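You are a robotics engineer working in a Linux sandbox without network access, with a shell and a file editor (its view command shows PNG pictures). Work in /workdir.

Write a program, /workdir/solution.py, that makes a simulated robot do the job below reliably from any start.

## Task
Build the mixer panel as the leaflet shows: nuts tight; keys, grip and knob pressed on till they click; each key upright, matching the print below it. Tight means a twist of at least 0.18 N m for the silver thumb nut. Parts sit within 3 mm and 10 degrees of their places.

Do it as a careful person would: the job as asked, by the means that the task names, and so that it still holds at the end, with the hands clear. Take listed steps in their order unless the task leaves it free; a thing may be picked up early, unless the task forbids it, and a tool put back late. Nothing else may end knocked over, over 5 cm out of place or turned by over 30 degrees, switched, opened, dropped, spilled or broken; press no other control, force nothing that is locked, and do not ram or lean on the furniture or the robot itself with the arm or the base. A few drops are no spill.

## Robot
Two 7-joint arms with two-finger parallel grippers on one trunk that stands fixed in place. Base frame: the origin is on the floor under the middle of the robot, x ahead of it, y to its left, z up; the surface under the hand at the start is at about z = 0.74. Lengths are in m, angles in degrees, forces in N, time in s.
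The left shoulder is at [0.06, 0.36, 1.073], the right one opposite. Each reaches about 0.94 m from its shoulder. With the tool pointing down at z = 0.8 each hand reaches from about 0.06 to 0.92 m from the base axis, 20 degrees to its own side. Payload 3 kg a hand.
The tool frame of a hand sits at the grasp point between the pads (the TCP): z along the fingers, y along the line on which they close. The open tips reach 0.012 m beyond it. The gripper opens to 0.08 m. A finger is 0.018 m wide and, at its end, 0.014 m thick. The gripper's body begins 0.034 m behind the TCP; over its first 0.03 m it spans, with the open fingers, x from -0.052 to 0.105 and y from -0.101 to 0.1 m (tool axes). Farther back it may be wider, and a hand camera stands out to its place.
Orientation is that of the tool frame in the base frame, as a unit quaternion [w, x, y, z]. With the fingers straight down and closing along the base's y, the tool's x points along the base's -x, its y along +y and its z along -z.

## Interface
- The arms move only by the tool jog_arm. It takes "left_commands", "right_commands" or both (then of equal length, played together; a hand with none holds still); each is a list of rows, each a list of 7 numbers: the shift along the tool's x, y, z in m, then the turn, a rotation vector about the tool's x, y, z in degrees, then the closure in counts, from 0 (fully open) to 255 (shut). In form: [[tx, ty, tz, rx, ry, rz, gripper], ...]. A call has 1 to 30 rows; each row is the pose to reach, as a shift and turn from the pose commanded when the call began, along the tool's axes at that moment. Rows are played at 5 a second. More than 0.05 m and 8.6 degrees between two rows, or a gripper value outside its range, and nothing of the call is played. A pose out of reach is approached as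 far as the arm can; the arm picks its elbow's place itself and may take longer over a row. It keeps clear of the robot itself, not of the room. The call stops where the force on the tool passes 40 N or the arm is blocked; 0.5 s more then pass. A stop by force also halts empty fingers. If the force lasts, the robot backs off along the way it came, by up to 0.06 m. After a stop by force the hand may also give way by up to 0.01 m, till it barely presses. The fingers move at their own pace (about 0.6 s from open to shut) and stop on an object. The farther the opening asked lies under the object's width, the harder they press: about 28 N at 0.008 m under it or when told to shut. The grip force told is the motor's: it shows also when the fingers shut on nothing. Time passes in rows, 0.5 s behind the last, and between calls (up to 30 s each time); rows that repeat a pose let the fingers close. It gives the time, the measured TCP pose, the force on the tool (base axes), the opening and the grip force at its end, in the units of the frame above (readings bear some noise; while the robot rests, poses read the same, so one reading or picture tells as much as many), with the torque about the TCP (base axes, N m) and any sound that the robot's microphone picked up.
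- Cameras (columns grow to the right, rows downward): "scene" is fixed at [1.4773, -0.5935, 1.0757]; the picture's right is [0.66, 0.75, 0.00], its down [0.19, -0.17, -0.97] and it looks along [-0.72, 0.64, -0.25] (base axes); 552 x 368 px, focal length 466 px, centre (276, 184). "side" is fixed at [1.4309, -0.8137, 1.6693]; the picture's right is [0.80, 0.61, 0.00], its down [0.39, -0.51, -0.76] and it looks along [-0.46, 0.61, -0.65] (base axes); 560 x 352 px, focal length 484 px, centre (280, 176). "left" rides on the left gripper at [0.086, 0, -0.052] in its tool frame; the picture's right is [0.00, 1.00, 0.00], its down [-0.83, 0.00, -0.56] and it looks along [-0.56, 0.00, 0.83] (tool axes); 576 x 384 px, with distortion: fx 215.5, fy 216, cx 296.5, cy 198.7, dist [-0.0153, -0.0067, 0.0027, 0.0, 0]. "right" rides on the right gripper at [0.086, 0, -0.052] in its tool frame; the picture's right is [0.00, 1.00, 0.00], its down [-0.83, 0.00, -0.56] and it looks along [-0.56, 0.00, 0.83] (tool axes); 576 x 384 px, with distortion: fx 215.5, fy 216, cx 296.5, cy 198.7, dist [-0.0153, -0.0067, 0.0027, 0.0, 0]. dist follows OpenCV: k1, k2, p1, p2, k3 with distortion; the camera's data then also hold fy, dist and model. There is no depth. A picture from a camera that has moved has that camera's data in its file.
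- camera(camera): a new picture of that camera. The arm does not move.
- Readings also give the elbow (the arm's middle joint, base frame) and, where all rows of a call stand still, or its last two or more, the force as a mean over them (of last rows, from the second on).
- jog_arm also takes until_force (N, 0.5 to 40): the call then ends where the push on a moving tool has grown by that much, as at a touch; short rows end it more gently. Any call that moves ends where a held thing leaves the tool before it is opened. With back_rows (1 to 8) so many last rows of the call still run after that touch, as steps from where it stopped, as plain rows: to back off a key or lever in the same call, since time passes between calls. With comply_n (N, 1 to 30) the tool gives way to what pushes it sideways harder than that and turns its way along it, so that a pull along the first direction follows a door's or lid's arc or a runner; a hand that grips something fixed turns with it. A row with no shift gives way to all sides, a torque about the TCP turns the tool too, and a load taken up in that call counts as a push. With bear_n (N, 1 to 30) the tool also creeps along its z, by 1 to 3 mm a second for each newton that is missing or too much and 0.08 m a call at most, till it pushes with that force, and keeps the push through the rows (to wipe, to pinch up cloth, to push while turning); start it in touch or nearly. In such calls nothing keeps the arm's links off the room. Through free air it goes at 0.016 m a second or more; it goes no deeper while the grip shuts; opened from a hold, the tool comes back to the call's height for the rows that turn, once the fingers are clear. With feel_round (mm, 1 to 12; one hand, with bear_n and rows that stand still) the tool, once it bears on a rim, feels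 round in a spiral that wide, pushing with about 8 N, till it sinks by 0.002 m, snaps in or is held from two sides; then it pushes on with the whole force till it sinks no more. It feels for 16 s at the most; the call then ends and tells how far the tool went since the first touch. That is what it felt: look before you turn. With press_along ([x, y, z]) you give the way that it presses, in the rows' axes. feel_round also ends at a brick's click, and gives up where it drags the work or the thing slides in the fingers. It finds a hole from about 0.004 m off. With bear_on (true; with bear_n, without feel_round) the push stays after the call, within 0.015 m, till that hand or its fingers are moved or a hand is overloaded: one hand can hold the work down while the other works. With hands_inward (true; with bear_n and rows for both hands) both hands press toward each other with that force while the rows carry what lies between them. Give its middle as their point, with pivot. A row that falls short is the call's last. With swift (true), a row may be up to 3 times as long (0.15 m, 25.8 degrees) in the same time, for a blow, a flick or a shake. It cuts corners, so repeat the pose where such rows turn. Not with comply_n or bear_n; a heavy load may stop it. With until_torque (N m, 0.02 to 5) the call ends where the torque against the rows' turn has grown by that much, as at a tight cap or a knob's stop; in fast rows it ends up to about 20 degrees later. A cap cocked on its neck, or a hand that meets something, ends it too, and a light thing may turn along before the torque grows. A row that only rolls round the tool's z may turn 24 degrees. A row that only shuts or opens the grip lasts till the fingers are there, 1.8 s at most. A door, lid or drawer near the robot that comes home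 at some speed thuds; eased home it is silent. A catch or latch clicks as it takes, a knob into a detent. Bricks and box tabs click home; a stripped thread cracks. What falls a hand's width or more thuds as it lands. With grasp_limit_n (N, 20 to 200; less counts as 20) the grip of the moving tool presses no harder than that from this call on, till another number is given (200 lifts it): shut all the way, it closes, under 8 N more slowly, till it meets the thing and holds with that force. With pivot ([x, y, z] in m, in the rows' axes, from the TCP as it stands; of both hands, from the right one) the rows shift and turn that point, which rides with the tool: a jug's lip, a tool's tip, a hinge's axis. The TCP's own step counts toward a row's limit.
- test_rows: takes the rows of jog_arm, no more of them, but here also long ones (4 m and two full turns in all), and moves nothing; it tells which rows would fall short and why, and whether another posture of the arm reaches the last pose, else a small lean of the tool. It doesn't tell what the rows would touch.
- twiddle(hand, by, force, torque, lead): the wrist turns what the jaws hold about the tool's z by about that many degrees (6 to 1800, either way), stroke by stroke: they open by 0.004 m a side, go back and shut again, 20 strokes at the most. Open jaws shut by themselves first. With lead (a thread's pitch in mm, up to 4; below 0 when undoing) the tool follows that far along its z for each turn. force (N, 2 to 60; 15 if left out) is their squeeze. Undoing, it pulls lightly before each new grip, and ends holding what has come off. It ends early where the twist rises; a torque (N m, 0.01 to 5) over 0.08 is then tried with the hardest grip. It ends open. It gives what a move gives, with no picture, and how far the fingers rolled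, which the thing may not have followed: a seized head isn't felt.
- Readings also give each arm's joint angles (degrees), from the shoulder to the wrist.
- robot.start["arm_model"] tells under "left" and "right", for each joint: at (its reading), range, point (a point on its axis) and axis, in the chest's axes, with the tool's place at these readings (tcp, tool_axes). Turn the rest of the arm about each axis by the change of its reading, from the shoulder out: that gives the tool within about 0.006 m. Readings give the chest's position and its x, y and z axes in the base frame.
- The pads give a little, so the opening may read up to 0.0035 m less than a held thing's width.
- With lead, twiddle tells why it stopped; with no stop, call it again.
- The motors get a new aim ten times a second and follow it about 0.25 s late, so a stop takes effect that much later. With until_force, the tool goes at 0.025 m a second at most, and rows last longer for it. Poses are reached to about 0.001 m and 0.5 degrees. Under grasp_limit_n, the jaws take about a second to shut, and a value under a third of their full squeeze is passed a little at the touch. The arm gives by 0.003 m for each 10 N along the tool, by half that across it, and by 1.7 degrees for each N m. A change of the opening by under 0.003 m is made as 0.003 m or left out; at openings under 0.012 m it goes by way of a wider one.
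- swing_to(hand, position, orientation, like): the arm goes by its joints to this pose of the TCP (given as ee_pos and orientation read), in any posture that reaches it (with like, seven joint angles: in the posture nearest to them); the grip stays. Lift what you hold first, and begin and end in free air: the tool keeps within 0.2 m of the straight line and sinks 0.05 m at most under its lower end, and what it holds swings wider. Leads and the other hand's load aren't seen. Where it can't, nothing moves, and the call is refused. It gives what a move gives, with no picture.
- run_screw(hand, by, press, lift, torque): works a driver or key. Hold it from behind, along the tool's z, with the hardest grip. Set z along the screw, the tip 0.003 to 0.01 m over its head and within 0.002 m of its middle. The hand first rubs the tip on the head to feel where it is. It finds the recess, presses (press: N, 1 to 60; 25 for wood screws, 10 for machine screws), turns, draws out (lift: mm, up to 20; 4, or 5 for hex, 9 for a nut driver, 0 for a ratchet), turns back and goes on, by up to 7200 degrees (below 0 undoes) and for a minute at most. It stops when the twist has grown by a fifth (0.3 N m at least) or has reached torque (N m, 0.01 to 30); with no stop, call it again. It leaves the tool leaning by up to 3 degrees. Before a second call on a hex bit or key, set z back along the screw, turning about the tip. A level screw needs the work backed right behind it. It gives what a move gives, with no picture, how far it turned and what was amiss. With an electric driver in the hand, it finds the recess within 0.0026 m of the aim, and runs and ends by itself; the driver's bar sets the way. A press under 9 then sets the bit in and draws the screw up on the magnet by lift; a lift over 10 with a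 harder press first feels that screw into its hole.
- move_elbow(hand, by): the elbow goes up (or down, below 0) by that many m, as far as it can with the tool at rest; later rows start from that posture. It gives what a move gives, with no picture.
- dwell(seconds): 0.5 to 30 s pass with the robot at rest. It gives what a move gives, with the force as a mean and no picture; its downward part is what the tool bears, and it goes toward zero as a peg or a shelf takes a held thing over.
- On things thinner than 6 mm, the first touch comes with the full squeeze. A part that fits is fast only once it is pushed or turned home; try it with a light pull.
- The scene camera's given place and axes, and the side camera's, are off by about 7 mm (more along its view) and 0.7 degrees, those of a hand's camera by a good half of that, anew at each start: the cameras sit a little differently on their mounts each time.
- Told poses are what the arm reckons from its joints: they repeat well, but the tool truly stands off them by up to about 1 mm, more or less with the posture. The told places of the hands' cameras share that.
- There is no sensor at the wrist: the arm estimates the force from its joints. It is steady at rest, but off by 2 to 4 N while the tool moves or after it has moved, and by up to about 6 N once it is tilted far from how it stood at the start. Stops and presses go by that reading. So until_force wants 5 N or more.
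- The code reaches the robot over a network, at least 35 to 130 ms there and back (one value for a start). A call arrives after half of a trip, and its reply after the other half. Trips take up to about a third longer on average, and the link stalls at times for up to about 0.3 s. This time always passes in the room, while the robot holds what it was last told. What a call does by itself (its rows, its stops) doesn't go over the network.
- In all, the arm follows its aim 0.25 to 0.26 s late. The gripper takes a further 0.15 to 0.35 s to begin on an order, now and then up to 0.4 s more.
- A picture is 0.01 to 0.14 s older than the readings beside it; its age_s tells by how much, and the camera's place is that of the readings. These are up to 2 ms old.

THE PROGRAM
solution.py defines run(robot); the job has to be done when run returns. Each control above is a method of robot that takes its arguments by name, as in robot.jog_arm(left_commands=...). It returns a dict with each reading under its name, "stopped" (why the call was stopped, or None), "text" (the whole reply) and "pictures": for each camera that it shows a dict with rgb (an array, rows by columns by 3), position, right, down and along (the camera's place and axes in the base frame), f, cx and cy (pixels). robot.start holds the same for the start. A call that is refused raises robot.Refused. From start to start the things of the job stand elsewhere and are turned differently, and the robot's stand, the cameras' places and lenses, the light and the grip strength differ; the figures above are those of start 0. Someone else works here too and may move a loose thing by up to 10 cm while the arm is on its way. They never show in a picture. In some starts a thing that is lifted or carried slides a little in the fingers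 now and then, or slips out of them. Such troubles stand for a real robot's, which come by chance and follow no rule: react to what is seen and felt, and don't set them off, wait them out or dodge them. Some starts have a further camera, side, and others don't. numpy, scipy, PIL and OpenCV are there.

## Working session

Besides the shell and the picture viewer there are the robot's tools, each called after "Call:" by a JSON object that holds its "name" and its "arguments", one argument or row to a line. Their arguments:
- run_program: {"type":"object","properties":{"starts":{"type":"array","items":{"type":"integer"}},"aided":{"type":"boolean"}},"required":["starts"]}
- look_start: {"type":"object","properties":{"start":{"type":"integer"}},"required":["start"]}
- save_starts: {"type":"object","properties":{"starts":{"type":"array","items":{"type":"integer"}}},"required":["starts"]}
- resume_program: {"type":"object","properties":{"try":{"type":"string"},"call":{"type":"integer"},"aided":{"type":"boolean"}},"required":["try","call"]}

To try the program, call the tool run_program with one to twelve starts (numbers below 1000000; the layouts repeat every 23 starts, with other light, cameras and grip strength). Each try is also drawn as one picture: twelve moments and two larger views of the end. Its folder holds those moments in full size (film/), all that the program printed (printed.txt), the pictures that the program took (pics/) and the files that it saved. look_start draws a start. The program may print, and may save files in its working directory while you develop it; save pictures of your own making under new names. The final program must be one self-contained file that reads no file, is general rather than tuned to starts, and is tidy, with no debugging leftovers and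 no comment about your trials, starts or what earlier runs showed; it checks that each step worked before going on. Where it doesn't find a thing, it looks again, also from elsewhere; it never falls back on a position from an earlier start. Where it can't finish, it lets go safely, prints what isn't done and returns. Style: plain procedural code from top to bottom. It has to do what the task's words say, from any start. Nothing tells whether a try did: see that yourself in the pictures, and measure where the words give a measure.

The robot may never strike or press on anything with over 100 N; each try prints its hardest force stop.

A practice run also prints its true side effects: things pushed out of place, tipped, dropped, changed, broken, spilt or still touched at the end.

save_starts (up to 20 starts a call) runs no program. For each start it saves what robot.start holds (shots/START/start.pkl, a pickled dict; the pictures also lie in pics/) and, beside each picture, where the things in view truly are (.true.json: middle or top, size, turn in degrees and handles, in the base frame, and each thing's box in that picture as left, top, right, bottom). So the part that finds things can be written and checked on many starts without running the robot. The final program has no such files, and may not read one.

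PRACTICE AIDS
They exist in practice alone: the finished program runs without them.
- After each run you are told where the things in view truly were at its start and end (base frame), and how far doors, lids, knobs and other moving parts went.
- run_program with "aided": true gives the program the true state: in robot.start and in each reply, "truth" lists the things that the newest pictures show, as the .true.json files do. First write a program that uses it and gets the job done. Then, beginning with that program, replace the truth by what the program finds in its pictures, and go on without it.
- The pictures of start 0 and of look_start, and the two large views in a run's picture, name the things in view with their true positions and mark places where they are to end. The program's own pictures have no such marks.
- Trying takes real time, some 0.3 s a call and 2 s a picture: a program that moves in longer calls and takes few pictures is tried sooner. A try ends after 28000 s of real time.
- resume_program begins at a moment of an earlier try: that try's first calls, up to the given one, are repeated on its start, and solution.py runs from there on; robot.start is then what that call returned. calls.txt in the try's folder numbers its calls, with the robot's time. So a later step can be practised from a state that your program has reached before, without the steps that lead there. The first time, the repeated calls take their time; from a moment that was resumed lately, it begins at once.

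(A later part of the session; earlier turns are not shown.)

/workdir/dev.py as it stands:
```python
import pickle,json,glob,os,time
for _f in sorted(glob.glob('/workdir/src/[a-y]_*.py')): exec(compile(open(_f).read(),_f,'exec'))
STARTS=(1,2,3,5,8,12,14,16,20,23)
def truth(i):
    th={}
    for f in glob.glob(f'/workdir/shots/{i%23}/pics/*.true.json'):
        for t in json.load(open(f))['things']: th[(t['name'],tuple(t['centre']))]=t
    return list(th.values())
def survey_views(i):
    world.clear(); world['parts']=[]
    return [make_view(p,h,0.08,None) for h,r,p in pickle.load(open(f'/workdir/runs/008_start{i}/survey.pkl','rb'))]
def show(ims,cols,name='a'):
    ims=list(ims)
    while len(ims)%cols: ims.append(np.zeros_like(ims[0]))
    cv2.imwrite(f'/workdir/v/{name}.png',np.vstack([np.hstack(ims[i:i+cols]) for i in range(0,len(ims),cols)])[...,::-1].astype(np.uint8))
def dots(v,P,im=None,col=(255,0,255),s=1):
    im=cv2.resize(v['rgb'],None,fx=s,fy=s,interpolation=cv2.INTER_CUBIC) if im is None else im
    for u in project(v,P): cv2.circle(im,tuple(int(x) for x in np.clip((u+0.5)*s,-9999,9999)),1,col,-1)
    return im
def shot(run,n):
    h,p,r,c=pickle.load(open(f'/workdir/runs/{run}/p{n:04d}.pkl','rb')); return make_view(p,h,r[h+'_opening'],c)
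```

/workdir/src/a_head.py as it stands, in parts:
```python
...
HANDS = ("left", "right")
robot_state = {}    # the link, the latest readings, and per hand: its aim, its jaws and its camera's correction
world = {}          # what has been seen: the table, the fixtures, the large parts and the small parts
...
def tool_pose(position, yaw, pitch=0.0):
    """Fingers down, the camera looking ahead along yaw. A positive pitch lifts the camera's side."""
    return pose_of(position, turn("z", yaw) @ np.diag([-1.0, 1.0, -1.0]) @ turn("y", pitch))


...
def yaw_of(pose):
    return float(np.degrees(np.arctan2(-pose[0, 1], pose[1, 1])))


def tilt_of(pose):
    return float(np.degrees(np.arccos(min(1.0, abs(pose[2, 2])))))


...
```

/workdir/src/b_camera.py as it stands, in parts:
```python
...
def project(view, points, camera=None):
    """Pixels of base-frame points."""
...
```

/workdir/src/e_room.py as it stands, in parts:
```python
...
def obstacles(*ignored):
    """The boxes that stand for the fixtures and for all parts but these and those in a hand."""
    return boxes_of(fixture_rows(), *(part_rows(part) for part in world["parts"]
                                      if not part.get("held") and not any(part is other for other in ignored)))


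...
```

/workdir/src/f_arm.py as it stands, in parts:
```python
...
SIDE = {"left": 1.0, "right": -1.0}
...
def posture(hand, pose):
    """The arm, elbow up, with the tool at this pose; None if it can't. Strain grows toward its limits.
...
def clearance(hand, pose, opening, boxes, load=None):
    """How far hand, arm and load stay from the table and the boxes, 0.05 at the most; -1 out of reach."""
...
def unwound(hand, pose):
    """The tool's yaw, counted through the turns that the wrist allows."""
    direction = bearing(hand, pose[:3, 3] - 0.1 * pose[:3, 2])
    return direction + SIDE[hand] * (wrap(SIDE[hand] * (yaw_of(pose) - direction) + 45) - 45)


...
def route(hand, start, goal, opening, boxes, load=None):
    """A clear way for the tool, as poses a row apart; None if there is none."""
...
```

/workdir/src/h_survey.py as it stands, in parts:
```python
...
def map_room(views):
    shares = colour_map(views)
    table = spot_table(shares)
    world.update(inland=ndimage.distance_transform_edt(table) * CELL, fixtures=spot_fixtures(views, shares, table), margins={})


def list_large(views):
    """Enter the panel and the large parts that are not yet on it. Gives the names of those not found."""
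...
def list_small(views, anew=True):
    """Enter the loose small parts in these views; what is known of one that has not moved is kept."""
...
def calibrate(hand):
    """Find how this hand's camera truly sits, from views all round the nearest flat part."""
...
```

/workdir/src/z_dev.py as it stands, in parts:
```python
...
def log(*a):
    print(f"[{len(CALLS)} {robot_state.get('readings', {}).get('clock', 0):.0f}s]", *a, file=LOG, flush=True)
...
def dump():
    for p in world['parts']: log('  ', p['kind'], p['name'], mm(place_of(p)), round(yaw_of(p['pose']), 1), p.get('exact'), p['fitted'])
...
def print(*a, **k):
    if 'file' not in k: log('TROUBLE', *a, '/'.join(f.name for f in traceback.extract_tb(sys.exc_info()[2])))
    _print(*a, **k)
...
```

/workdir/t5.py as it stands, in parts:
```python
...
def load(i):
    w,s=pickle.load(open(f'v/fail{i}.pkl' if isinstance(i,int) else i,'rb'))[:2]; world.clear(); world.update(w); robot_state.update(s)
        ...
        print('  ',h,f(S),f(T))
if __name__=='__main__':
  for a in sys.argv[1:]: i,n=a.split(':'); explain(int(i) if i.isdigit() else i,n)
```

Call:
{"name": "run_program", "arguments": {
  "starts": [4,14,10,11]
}}

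```text
start 4: the program ran to its end; ended at 690 s after 331 calls; force stops 0; side effects: none; picture: runs/019_start4/film.png
truly, at the start (base frame, m): panel chassis middle [0.506, -0.232, 0.76], turned 177.0 degrees; circuit board middle [0.518, 0.089, 0.763], turned 104.0 degrees; face plate middle [0.679, -0.664, 0.752], turned -82.0 degrees; silver thumb nut middle [0.678, -0.354, 0.748], turned -18.0 degrees; silver thumb nut middle [0.619, -0.351, 0.748], turned 152.0 degrees; silver thumb nut middle [0.497, -0.428, 0.748], turned -134.0 degrees; silver thumb nut middle [0.781, -0.364, 0.748], turned -54.0 degrees; red key cap middle [0.751, 0.075, 0.748], turned -149.0 degrees; red key cap middle [0.702, 0.319, 0.748], turned -34.0 degrees; red key cap middle [0.795, -0.199, 0.748], turned 82.0 degrees; red key cap middle [0.777, 0.294, 0.748], turned -88.0 degrees; green key cap middle [0.696, -0.257, 0.748], turned 10.0 degrees; green key cap middle [0.746, -0.111, 0.748], turned -139.0 degrees; green key cap middle [0.838, 0.134, 0.748], turned -138.0 degrees; green key cap middle [0.833, -0.007, 0.748], turned -163.0 degrees; white key cap middle [0.796, 0.032, 0.748], turned -180.0 degrees
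truly, at the end (base frame, m): 
something is in the way at the nut
the right hand finds no clear way
the right hand does not get to its place
the right hand finds no clear way
the right hand finds no clear way

start 14: the program ran to its end; ended at 651 s after 324 calls; force stops 0; side effects: none; picture: runs/019_start14/film.png
truly, at the start (base frame, m): panel chassis middle [0.549, -0.137, 0.76], turned 162.0 degrees; circuit board middle [0.53, 0.07, 0.763], turned 2.0 degrees; face plate middle [0.568, -0.629, 0.752], turned -140.0 degrees; silver thumb nut middle [0.734, -0.316, 0.748], turned 63.0 degrees; silver thumb nut middle [0.466, -0.339, 0.748], turned -156.0 degrees; silver thumb nut middle [0.812, -0.225, 0.748], turned -11.0 degrees; silver thumb nut middle [0.615, -0.33, 0.748], turned -83.0 degrees; red key cap middle [0.764, 0.33, 0.748], turned -148.0 degrees; red key cap middle [0.638, 0.342, 0.748], turned 7.0 degrees; red key cap middle [0.771, 0.011, 0.748], turned -139.0 degrees; red key cap middle [0.797, -0.063, 0.748], turned -125.0 degrees; green key cap middle [0.702, 0.054, 0.748], turned -11.0 degrees; green key cap middle [0.74, 0.179, 0.748], turned -3.0 degrees; green key cap middle [0.737, 0.218, 0.748], turned -88.0 degrees; green key cap middle [0.513, 0.192, 0.748], turned -134.0 degrees; white key cap middle [0.855, 0.106, 0.748], turned 7.0 degrees
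truly, at the end (base frame, m): panel chassis middle [0.549, -0.137, 0.76], turned 162.0 degrees; circuit board middle [0.53, 0.07, 0.763], turned 2.0 degrees; face plate middle [0.568, -0.629, 0.752], turned -140.0 degrees; silver thumb nut middle [0.725, -0.307, 0.752], turned 132.0 degrees; silver thumb nut middle [0.466, -0.339, 0.748], turned -156.0 degrees; silver thumb nut middle [0.533, -0.399, 0.752], turned -155.0 degrees; silver thumb nut middle [0.655, -0.336, 0.748], turned -139.0 degrees; red key cap middle [0.665, 0.268, 0.748], turned 37.0 degrees; red key cap middle [0.669, 0.401, 0.749], turned 169.0 degrees; red key cap middle [0.771, 0.011, 0.748], turned -139.0 degrees; red key cap middle [0.797, -0.063, 0.748], turned -125.0 degrees; green key cap middle [0.324, -0.225, 0.748], turned 141.0 degrees; green key cap middle [0.74, 0.179, 0.748], turned -3.0 degrees; green key cap middle [0.737, 0.218, 0.748], turned -88.0 degrees; green key cap middle [0.513, 0.192, 0.748], turned -134.0 degrees; white key cap middle [0.855, 0.106, 0.748], turned 7.0 degrees
the left hand finds no clear way

start 10: the program ran to its end; ended at 661 s after 325 calls; force stops 0; side effects: panel key auto on the floor; picture: runs/019_start10/film.png
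truly, at the start (base frame, m): panel chassis middle [0.715, 0.16, 0.76], turned 90.0 degrees; circuit board middle [0.785, -0.166, 0.763], turned -2.0 degrees; face plate middle [0.828, 0.533, 0.752], turned -114.0 degrees; silver thumb nut middle [0.596, 0.366, 0.748], turned 108.0 degrees; silver thumb nut middle [0.539, 0.116, 0.748], turned 37.0 degrees; silver thumb nut middle [0.647, 0.4, 0.748], turned -115.0 degrees; silver thumb nut middle [0.597, 0.494, 0.748], turned -92.0 degrees; red key cap middle [0.889, 0.057, 0.748], turned -29.0 degrees; red key cap middle [0.584, 0.11, 0.748], turned -159.0 degrees; red key cap middle [0.468, -0.139, 0.748], turned -13.0 degrees; red key cap middle [0.572, 0.259, 0.748], turned -43.0 degrees; green key cap middle [0.846, 0.139, 0.748], turned 50.0 degrees; green key cap middle [0.59, 0.026, 0.748], turned -11.0 degrees; green key cap middle [0.584, -0.1, 0.748], turned 159.0 degrees; green key cap middle [0.613, -0.053, 0.748], turned -11.0 degrees; white key cap middle [0.688, -0.047, 0.748], turned 3.0 degrees
truly, at the end (base frame, m): 
the board is not where it was
the right hand finds no clear way
the right hand finds no clear way

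start 11: the program crashed; ended at 85 s after 40 calls; force stops 0; side effects: none; picture: runs/019_start11/film.png
truly, at the start (base frame, m): panel chassis middle [0.715, -0.032, 0.76], turned -177.0 degrees; circuit board middle [0.728, -0.352, 0.763], turned 68.0 degrees; face plate middle [0.696, 0.339, 0.752], turned -3.0 degrees; silver thumb nut middle [0.549, 0.102, 0.748], turned 177.0 degrees; silver thumb nut middle [0.719, 0.18, 0.748], turned 0.0 degrees; silver thumb nut middle [0.816, 0.124, 0.748], turned 41.0 degrees; silver thumb nut middle [0.482, 0.403, 0.748], turned 139.0 degrees; red key cap middle [0.479, -0.364, 0.748], turned 83.0 degrees; red key cap middle [0.466, -0.258, 0.748], turned 5.0 degrees; red key cap middle [0.533, -0.341, 0.748], turned 127.0 degrees; red key cap middle [0.495, 0.065, 0.748], turned 5.0 degrees; green key cap middle [0.68, -0.151, 0.748], turned -13.0 degrees; green key cap middle [0.555, -0.193, 0.748], turned 82.0 degrees; green key cap middle [0.554, -0.396, 0.748], turned -147.0 degrees; green key cap middle [0.53, -0.255, 0.748], turned 12.0 degrees; white key cap middle [0.458, -0.304, 0.748], turned -174.0 degrees
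truly, at the end (base frame, m): panel chassis middle [0.715, -0.032, 0.76], turned -177.0 degrees; circuit board middle [0.728, -0.352, 0.763], turned 68.0 degrees; face plate middle [0.696, 0.339, 0.752], turned -3.0 degrees; silver thumb nut middle [0.549, 0.102, 0.748], turned 177.0 degrees; silver thumb nut middle [0.719, 0.18, 0.748], turned 0.0 degrees; silver thumb nut middle [0.816, 0.124, 0.748], turned 41.0 degrees; silver thumb nut middle [0.482, 0.403, 0.748], turned 139.0 degrees; red key cap middle [0.479, -0.364, 0.748], turned 83.0 degrees; red key cap middle [0.466, -0.258, 0.748], turned 5.0 degrees; red key cap middle [0.533, -0.341, 0.748], turned 127.0 degrees; red key cap middle [0.495, 0.065, 0.748], turned 5.0 degrees; green key cap middle [0.68, -0.151, 0.748], turned -13.0 degrees; green key cap middle [0.555, -0.193, 0.748], turned 82.0 degrees; green key cap middle [0.554, -0.396, 0.748], turned -147.0 degrees; green key cap middle [0.53, -0.255, 0.748], turned 12.0 degrees; white key cap middle [0.458, -0.304, 0.748], turned -174.0 degrees
the right hand finds no clear way
the right hand finds no clear way
the right hand finds no clear way
the right hand finds no clear way
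the right hand finds no clear way
the right hand finds no clear way
the right hand finds no clear way
Traceback (most recent call last):
  File "solution.py", line 2347, in run
    robot=Spy(robot); connect(robot); attempt(survey); rng=np.random.default_rng(int(world['parts'][0]['pose'][0,3]*1e4))
                                      ~~~~~~~^^^^^^^^
  File "solution.py", line 2331, in attempt
    _attempt(step, *a); world['step'] = STEP[0]; log('DONE', step.__name__, a); checkpoint(str(STEP[0]))
    ~~~~~~~~^^^^^^^^^^
  File "solution.py", line 2236, in attempt
    raise Trouble("giving up")
<run_path>.Trouble: giving up
```

```bash
cd /workdir; for r in 4 14 10 11; do echo == $r; grep -h "TROUBLE\|DROPPED\|>> search" runs/019_start$r/log.txt | cut -c1-170 | awk '!s[substr($0,12)]++'; done; cat > t12.py <<'E'
from t5 import *
import re
def shots(run):
    out=[]
    for l in open(f'runs/{run}/log.txt'):
        m=re.match(r'\[(\d+) \d+s\] SHOT (\w+) (\[.*\])',l)
        if m: out.append((int(m[1]),m[2],np.array(eval(m[3]))/1000))
    return out
def crop(v,p,r=42,s=1.8,im=None):
    u=project(v,p); M=np.array([[s,0,s*(r-u[0])],[0,s,s*(r-u[1])]]); return cv2.warpAffine(v['rgb'] if im is None else im,M,(int(2*r*s),)*2,flags=cv2.INTER_CUBIC)
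if __name__=='__main__':
    ims=[]
    for run in ('019_start4','019_start14','019_start10'):
        load(f'runs/{run}/cp_2.pkl')
        for n,k,p in shots(run):
            im=crop(shot(run,n),p); cv2.putText(im,f'{run[9:]}:{n}',(2,12),0,.4,(255,255,0)); ims.append(im)
    print(len(ims)); show(ims,12)
E
python3 t12.py
```

```text
== 4
[10 15s] >> search green green green green grip knob nut nut nut nut nut nut red red red red yellow 17.9s
[46 87s] >> search green green green green grip knob nut nut nut nut nut red red red red yellow 19.5s
[52 102s] TROUBLE something is in the way at the nut run/g/take
[65 121s] DROPPED nut [515.0, -665.0, 740.0] 0.054946506615927516 55
[78 143s] DROPPED nut [710.0, -410.0, 740.0] 0.09484758818136875 30
[90 172s] DROPPED white [650.0, 220.0, 740.0] 0.07295606848606473 45
[105 201s] DROPPED knob [350.0, 100.0, 740.0] 0.0743753764822829 55
[119 228s] DROPPED red 2 [605.0, 325.0, 740.0] 0.09073227981586016 55
[133 254s] DROPPED red 3 [440.0, -755.0, 740.0] 0.07028220090317439 55
[143 270s] TROUBLE the right hand finds no clear way run/travel
[162 303s] DROPPED green 2 [380.0, -20.0, 740.0] 0.0696488771280476 55
[175 327s] TROUBLE the right hand does not get to its place run/travel
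[187 348s] >> search green green green green grip knob nut nut nut nut nut red red red red yellow 17.5s
[241 470s] TROUBLE the right hand finds no clear way run/look_from/travel
== 14
[10 13s] >> search green green green green grip knob nut nut nut nut nut red red red red yellow 19.2s
[47 85s] >> search green green green green grip knob nut nut nut nut nut red red red red yellow 19.4s
[60 110s] DROPPED nut [725.0, -320.0, 740.0] 0.07502889990171215 30
[71 129s] DROPPED nut [545.0, -425.0, 740.0] 0.06163312769972224 30
[85 151s] DROPPED nut [620.0, -335.0, 740.0] 0.09683511950851001 45
[102 191s] DROPPED knob [725.0, -440.0, 740.0] 0.07630122820047636 45
[115 214s] DROPPED red 1 [620.0, 235.0, 740.0] 0.08084787610011973 45
[126 232s] DROPPED red 2 [605.0, 355.0, 740.0] 0.0669251710768304 45
[139 256s] DROPPED green 1 [305.0, -110.0, 740.0] 0.07523226494016036 55
[148 275s] TROUBLE the left hand finds no clear way run/travel
[167 309s] DROPPED yellow [710.0, 325.0, 740.0] 0.08821161082143192 45
[176 322s] >> search green green green green grip knob nut nut nut nut red red red red white yellow 16.3s
== 10
[10 13s] >> search green green green green grip knob nut nut nut nut nut red red red red yellow 19.1s
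[23 44s] TROUBLE the board is not where it was attempt/survey/calibrate
[32 58s] >> search green green green green grip knob nut nut nut nut nut red red red red yellow 19.9s
[70 134s] >> search green green green green grip knob nut nut nut nut nut red red red red yellow 19.2s
[84 163s] DROPPED nut [545.0, 610.0, 740.0] 0.09644779707298491 55
[97 184s] DROPPED nut [515.0, 730.0, 740.0] 0.09731837642398398 45
[108 202s] DROPPED nut [590.0, 505.0, 740.0] 0.09858651038530164 45
[122 227s] DROPPED white [605.0, -395.0, 740.0] 0.07049721998179091 45
[135 248s] DROPPED knob [590.0, 385.0, 740.0] 0.05148559268645915 30
[146 271s] TROUBLE the right hand finds no clear way run/travel
[154 287s] TROUBLE the right hand finds no clear way run/confirm/inspect/look_from/travel
[170 322s] DROPPED green 2 [335.0, -140.0, 740.0] 0.05036803304257004 30
[184 350s] DROPPED yellow [710.0, -425.0, 740.0] 0.09096080062551706 45
[193 364s] >> search green green green green grip knob nut nut nut nut nut red red red red 17.4s
== 11
[10 14s] >> search green green green green grip knob nut nut nut nut nut red red red red yellow 17.5s
[11 21s] TROUBLE the right hand finds no clear way attempt/survey/calibrate/look_from/travel
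[20 34s] >> search green green green green grip knob nut nut nut nut nut red red red red yellow 18.2s
[30 57s] >> search green green green green grip knob nut nut nut nut nut red red red red yellow 19.5s
[39 77s] >> search green green green green grip knob nut nut nut nut nut red red red red yellow 21.3s
158
```

View /workdir/v/a.png

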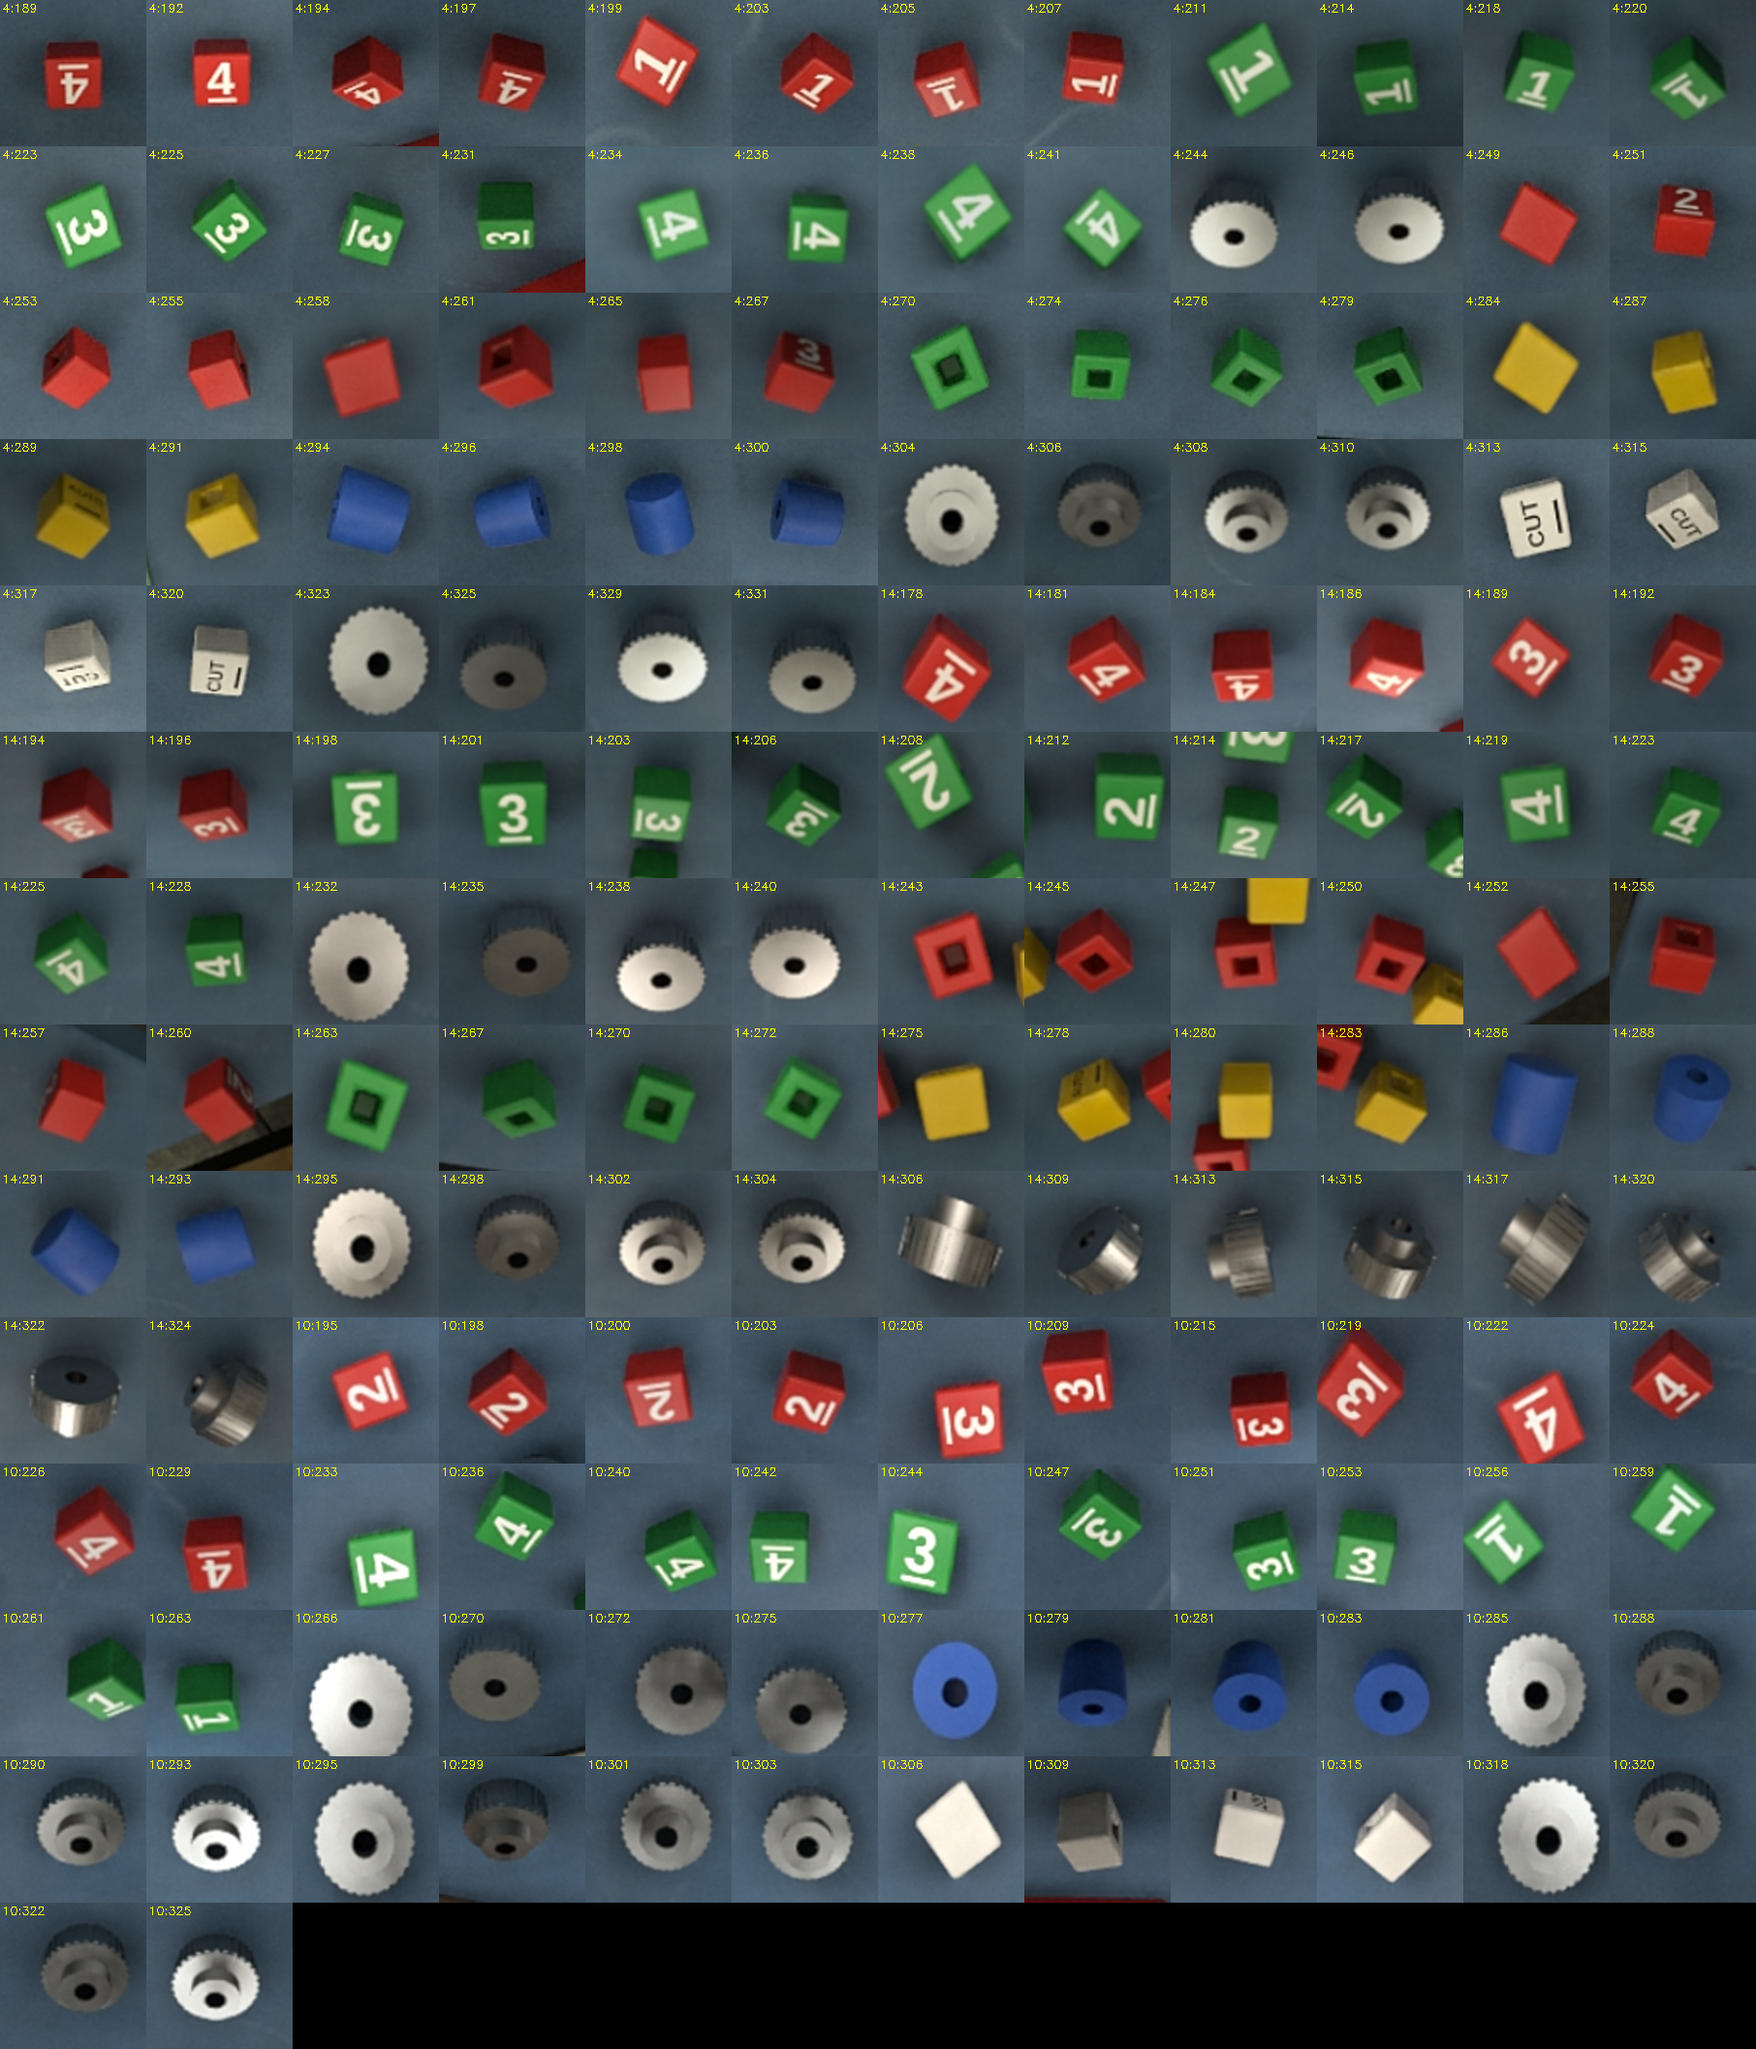

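```bash
cd /workdir
sed -n 1,22p runs/019_start11/log.txt | cut -c1-170; grep -B6 -A1 "does not get to\|in the way at" runs/019_start4/log.txt | cut -c1-220;  grep -B4 "TROUBLE.*confirm" runs/019_start10/log.txt | cut -c1-200; ls runs/019_start11/*.pkl | head -5
```

```text
[1 0s] jog_arm left 8 attempt/survey/slide  [537.4, 77.1, 1120.2] F [-0.4, -1.1, 1.1] o 0.0801 0.1  
[2 2s] jog_arm right 6 attempt/survey/slide  [559.7, -371.3, 1120.0] F [0.0, 2.1, 0.6] o 0.0801 0.1  
[3 4s] jog_arm left 8 search/overview/travel  [739.3, 220.5, 1119.7] F [0.6, -0.9, 0.6] o 0.0801 0.1  
[4 6s] camera left g/search/overview/look
[5 6s] jog_arm left 8 search/overview/travel  [519.7, 329.5, 1119.9] F [0.4, -0.8, -0.9] o 0.0801 0.1  
[6 9s] camera left g/search/overview/look
[7 9s] jog_arm right 8 search/overview/travel  [739.8, -220.4, 1119.9] F [0.6, 1.3, 0.9] o 0.0801 0.1  
[8 11s] camera right g/search/overview/look
[9 11s] jog_arm right 8 search/overview/travel  [519.7, -330.6, 1119.5] F [1.4, 1.7, 0.0] o 0.0801 0.0  
[10 14s] camera right g/search/overview/look
[10 14s] >> search green green green green grip knob nut nut nut nut nut red red red red yellow 17.5s
[11 14s] jog_arm left 6 look_from/travel/travel  [499.9, 500.0, 1100.2] F [-0.1, -0.2, 0.8] o 0.0801 0.1  
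[11 21s] TROUBLE the right hand finds no clear way attempt/survey/calibrate/look_from/travel
[11 21s] TROUBLE the right hand finds no clear way attempt/survey/calibrate/look_from/travel
[12 21s] jog_arm right 8 search/overview/travel  [739.3, -219.7, 1119.8] F [-0.7, 1.5, -1.2] o 0.0801 0.0  
[13 24s] camera right g/search/overview/look
[14 24s] jog_arm right 8 search/overview/travel  [519.5, -329.5, 1120.2] F [0.8, 0.3, 0.3] o 0.0801 0.2  
[15 26s] camera right g/search/overview/look
[16 26s] jog_arm right 6 overview/travel/travel  [499.1, -500.4, 1100.1] F [0.5, 2.2, 0.4] o 0.0801 0.0  
[17 28s] jog_arm left 12 search/overview/travel  [740.1, 219.5, 1118.7] F [-0.2, 0.0, 2.1] o 0.0801 0.2  
[18 31s] camera left g/search/overview/look
[19 31s] jog_arm left 8 search/overview/travel  [519.8, 330.2, 1119.5] F [-0.9, -1.6, -0.8] o 0.0801 0.0  
[49 96s] jog_arm right 4 inspect/look_from/travel  [691.2, -348.9, 821.3] F [-0.2, 0.3, -1.4] o 0.08 0.1  
[50 98s] camera right take/inspect/look_from/look
[50 98s] >> measure_small ('nut', '[618.9, -349.3, 740.0] y-1.7 t0.0') 0.1s
[51 98s] jog_arm right 4 g/take/travel  [618.5, -348.7, 789.2] F [1.6, -0.4, -0.7] o 0.046 0.1  
[52 100s] jog_arm right 8 g/take/slide {'until_force': 14} [619.2, -348.3, 778.2] F [0.3, 0.8, -0.9] o 0.046 0.0 STOP stopped in row 5 (right hand): the force on the tool changed by as much as was asked; the commanded po
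       right joints allow a turn about the tool's z of: [160.0, -250.0] | stopped in row 5 (right hand): the force on the tool changed by as much as was asked; the commanded pose now lies on the row's line, as far along 
[52 102s] TROUBLE something is in the way at the nut run/g/take
[53 102s] jog_arm right 6 run/free_hand/slide  [618.6, -348.7, 817.6] F [0.7, -0.4, -1.5] o 0.046 0.1  
--
[171 315s] jog_arm right 3 g/take/set_jaws  [586.3, -118.9, 758.0] F [-0.7, -0.8, -1.1] o 0.0174 29.0  
[172 317s] jog_arm right 5 g/take/slide  [586.2, -118.9, 788.0] F [-0.5, 0.6, -1.5] o 0.0174 29.8  
[172 319s] >> take ('yellow', 'right', 0, np.float64(0.5), [0.3, -0.2, -0.0, 5.8, 2.4, 1.0]) 10.5s
[173 319s] jog_arm right 25 <module>/run/travel  [324.7, 185.7, 819.3] F [0.6, 0.0, -1.3] o 0.0174 29.4  
[174 325s] jog_arm right 2 <module>/run/travel  [325.0, 185.9, 819.3] F [0.4, 0.5, -0.9] o 0.0174 29.4  
[175 326s] jog_arm right 2 <module>/run/travel  [324.3, 185.9, 819.1] F [-0.7, -0.1, -0.4] o 0.0174 29.6  
[175 327s] TROUBLE the right hand does not get to its place run/travel
[176 327s] jog_arm right 8 run/free_hand/slide  [323.7, 186.2, 849.2] F [-0.3, 0.8, -1.7] o 0.0174 28.9  
[152 280s] jog_arm right 6 run/free_hand/slide  [583.1, 109.7, 833.6] F [-0.7, -0.1, -2.7] o 0.0277 0.0  
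[153 282s] jog_arm right 23 inspect/look_from/travel  [792.4, 21.1, 793.9] F [-0.2, -0.9, 0.8] o 0.0798 0.0  
[154 287s] camera right confirm/inspect/look_from/look
[154 287s] >> measure_small ('red 1', '[888.3, 55.5, 740.0] y-29.4 t0.0') 0.2s
[154 287s] TROUBLE the right hand finds no clear way run/confirm/inspect/look_from/travel
runs/019_start11/p0004.pkl
runs/019_start11/p0006.pkl
runs/019_start11/p0008.pkl
runs/019_start11/p0010.pkl
runs/019_start11/p0013.pkl
```

```bash
cd /workdir; cat > t13.py <<'E'
from t5 import *
import dev
run='019_start11'; world.clear(); world['parts']=[]
fs=sorted(int(f[-8:-4]) for f in glob.glob(f'runs/{run}/p*.pkl'))[:4]; V=[shot(run,n) for n in fs]
map_room(V); list_large(V); list_small(V); world['fixture margin']=.005
for c,p in world['fixtures']: print(c,p[:2,3].round(3),round(yaw_of(p),1))
for h in HANDS: robot_state[h]=dict(view=V[0],aim=tool_pose([.52,.33*SIDE[h],1.12],0,25),load=None,jaws=.08)
def lf(hand,tool,jaws=.08):
    r=route(hand,robot_state[hand]['aim'],tool,.08,obstacles())
    print(hand,tool[:3,3].round(3),round(yaw_of(tool)),round(tilt_of(tool)),'roll',round(posture(hand,tool)['roll']),'unw',round(unwound(hand,tool)),round(clearance(hand,tool,.08,obstacles()),3),r and len(r))
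    if r is None: pickle.dump((world,robot_state,(hand,robot_state[hand]['aim'],tool,.08,obstacles(),None)),open('v/route11.pkl','wb')); raise SystemExit
    robot_state[hand]['aim']=tool; return V[0]
dev.look_from=lf; dev.spot_near=lambda v,p:p['pose']
calibrate('right')
E
python3 t13.py; cat t8.py
```

```text
pale [0.331 0.048] 1.9
red [ 0.338 -0.455] 178.8
tan [0.32  0.428] 81.8
right [ 0.63  -0.35   0.882] 180 35 roll -182 unw 180 0.05 None
from t5 import *
def dbg(path):
    w,s,(h,a,t,op,B,ld)=pickle.load(open(path,'rb')); world.clear(); world.update(w); robot_state.update(s)
    for q in (a,t): print(h,q[:3,3].round(3),round(yaw_of(q)),round(tilt_of(q)),posture(h,q) and round(posture(h,q)['roll']),why(h,q,op,B),clearance(h,q,op,B,ld))
    for up in (0,.03,.1,.2):print([ (round(1e3*why(h,q,op,B)[0]),why(h,q,op,B)[1][0]) for q in between(h,raised(a,up),raised(t,up))][::2])
    for q in (a,t): print([(round(1e3*why(h,raised(q,u),op,B)[0]),why(h,raised(q,u),op,B)[1][0]) for u in np.arange(0,.2,.02)])
if __name__=='__main__':
  for i in sys.argv[1:]: dbg(f'v/route{i}.pkl')
```

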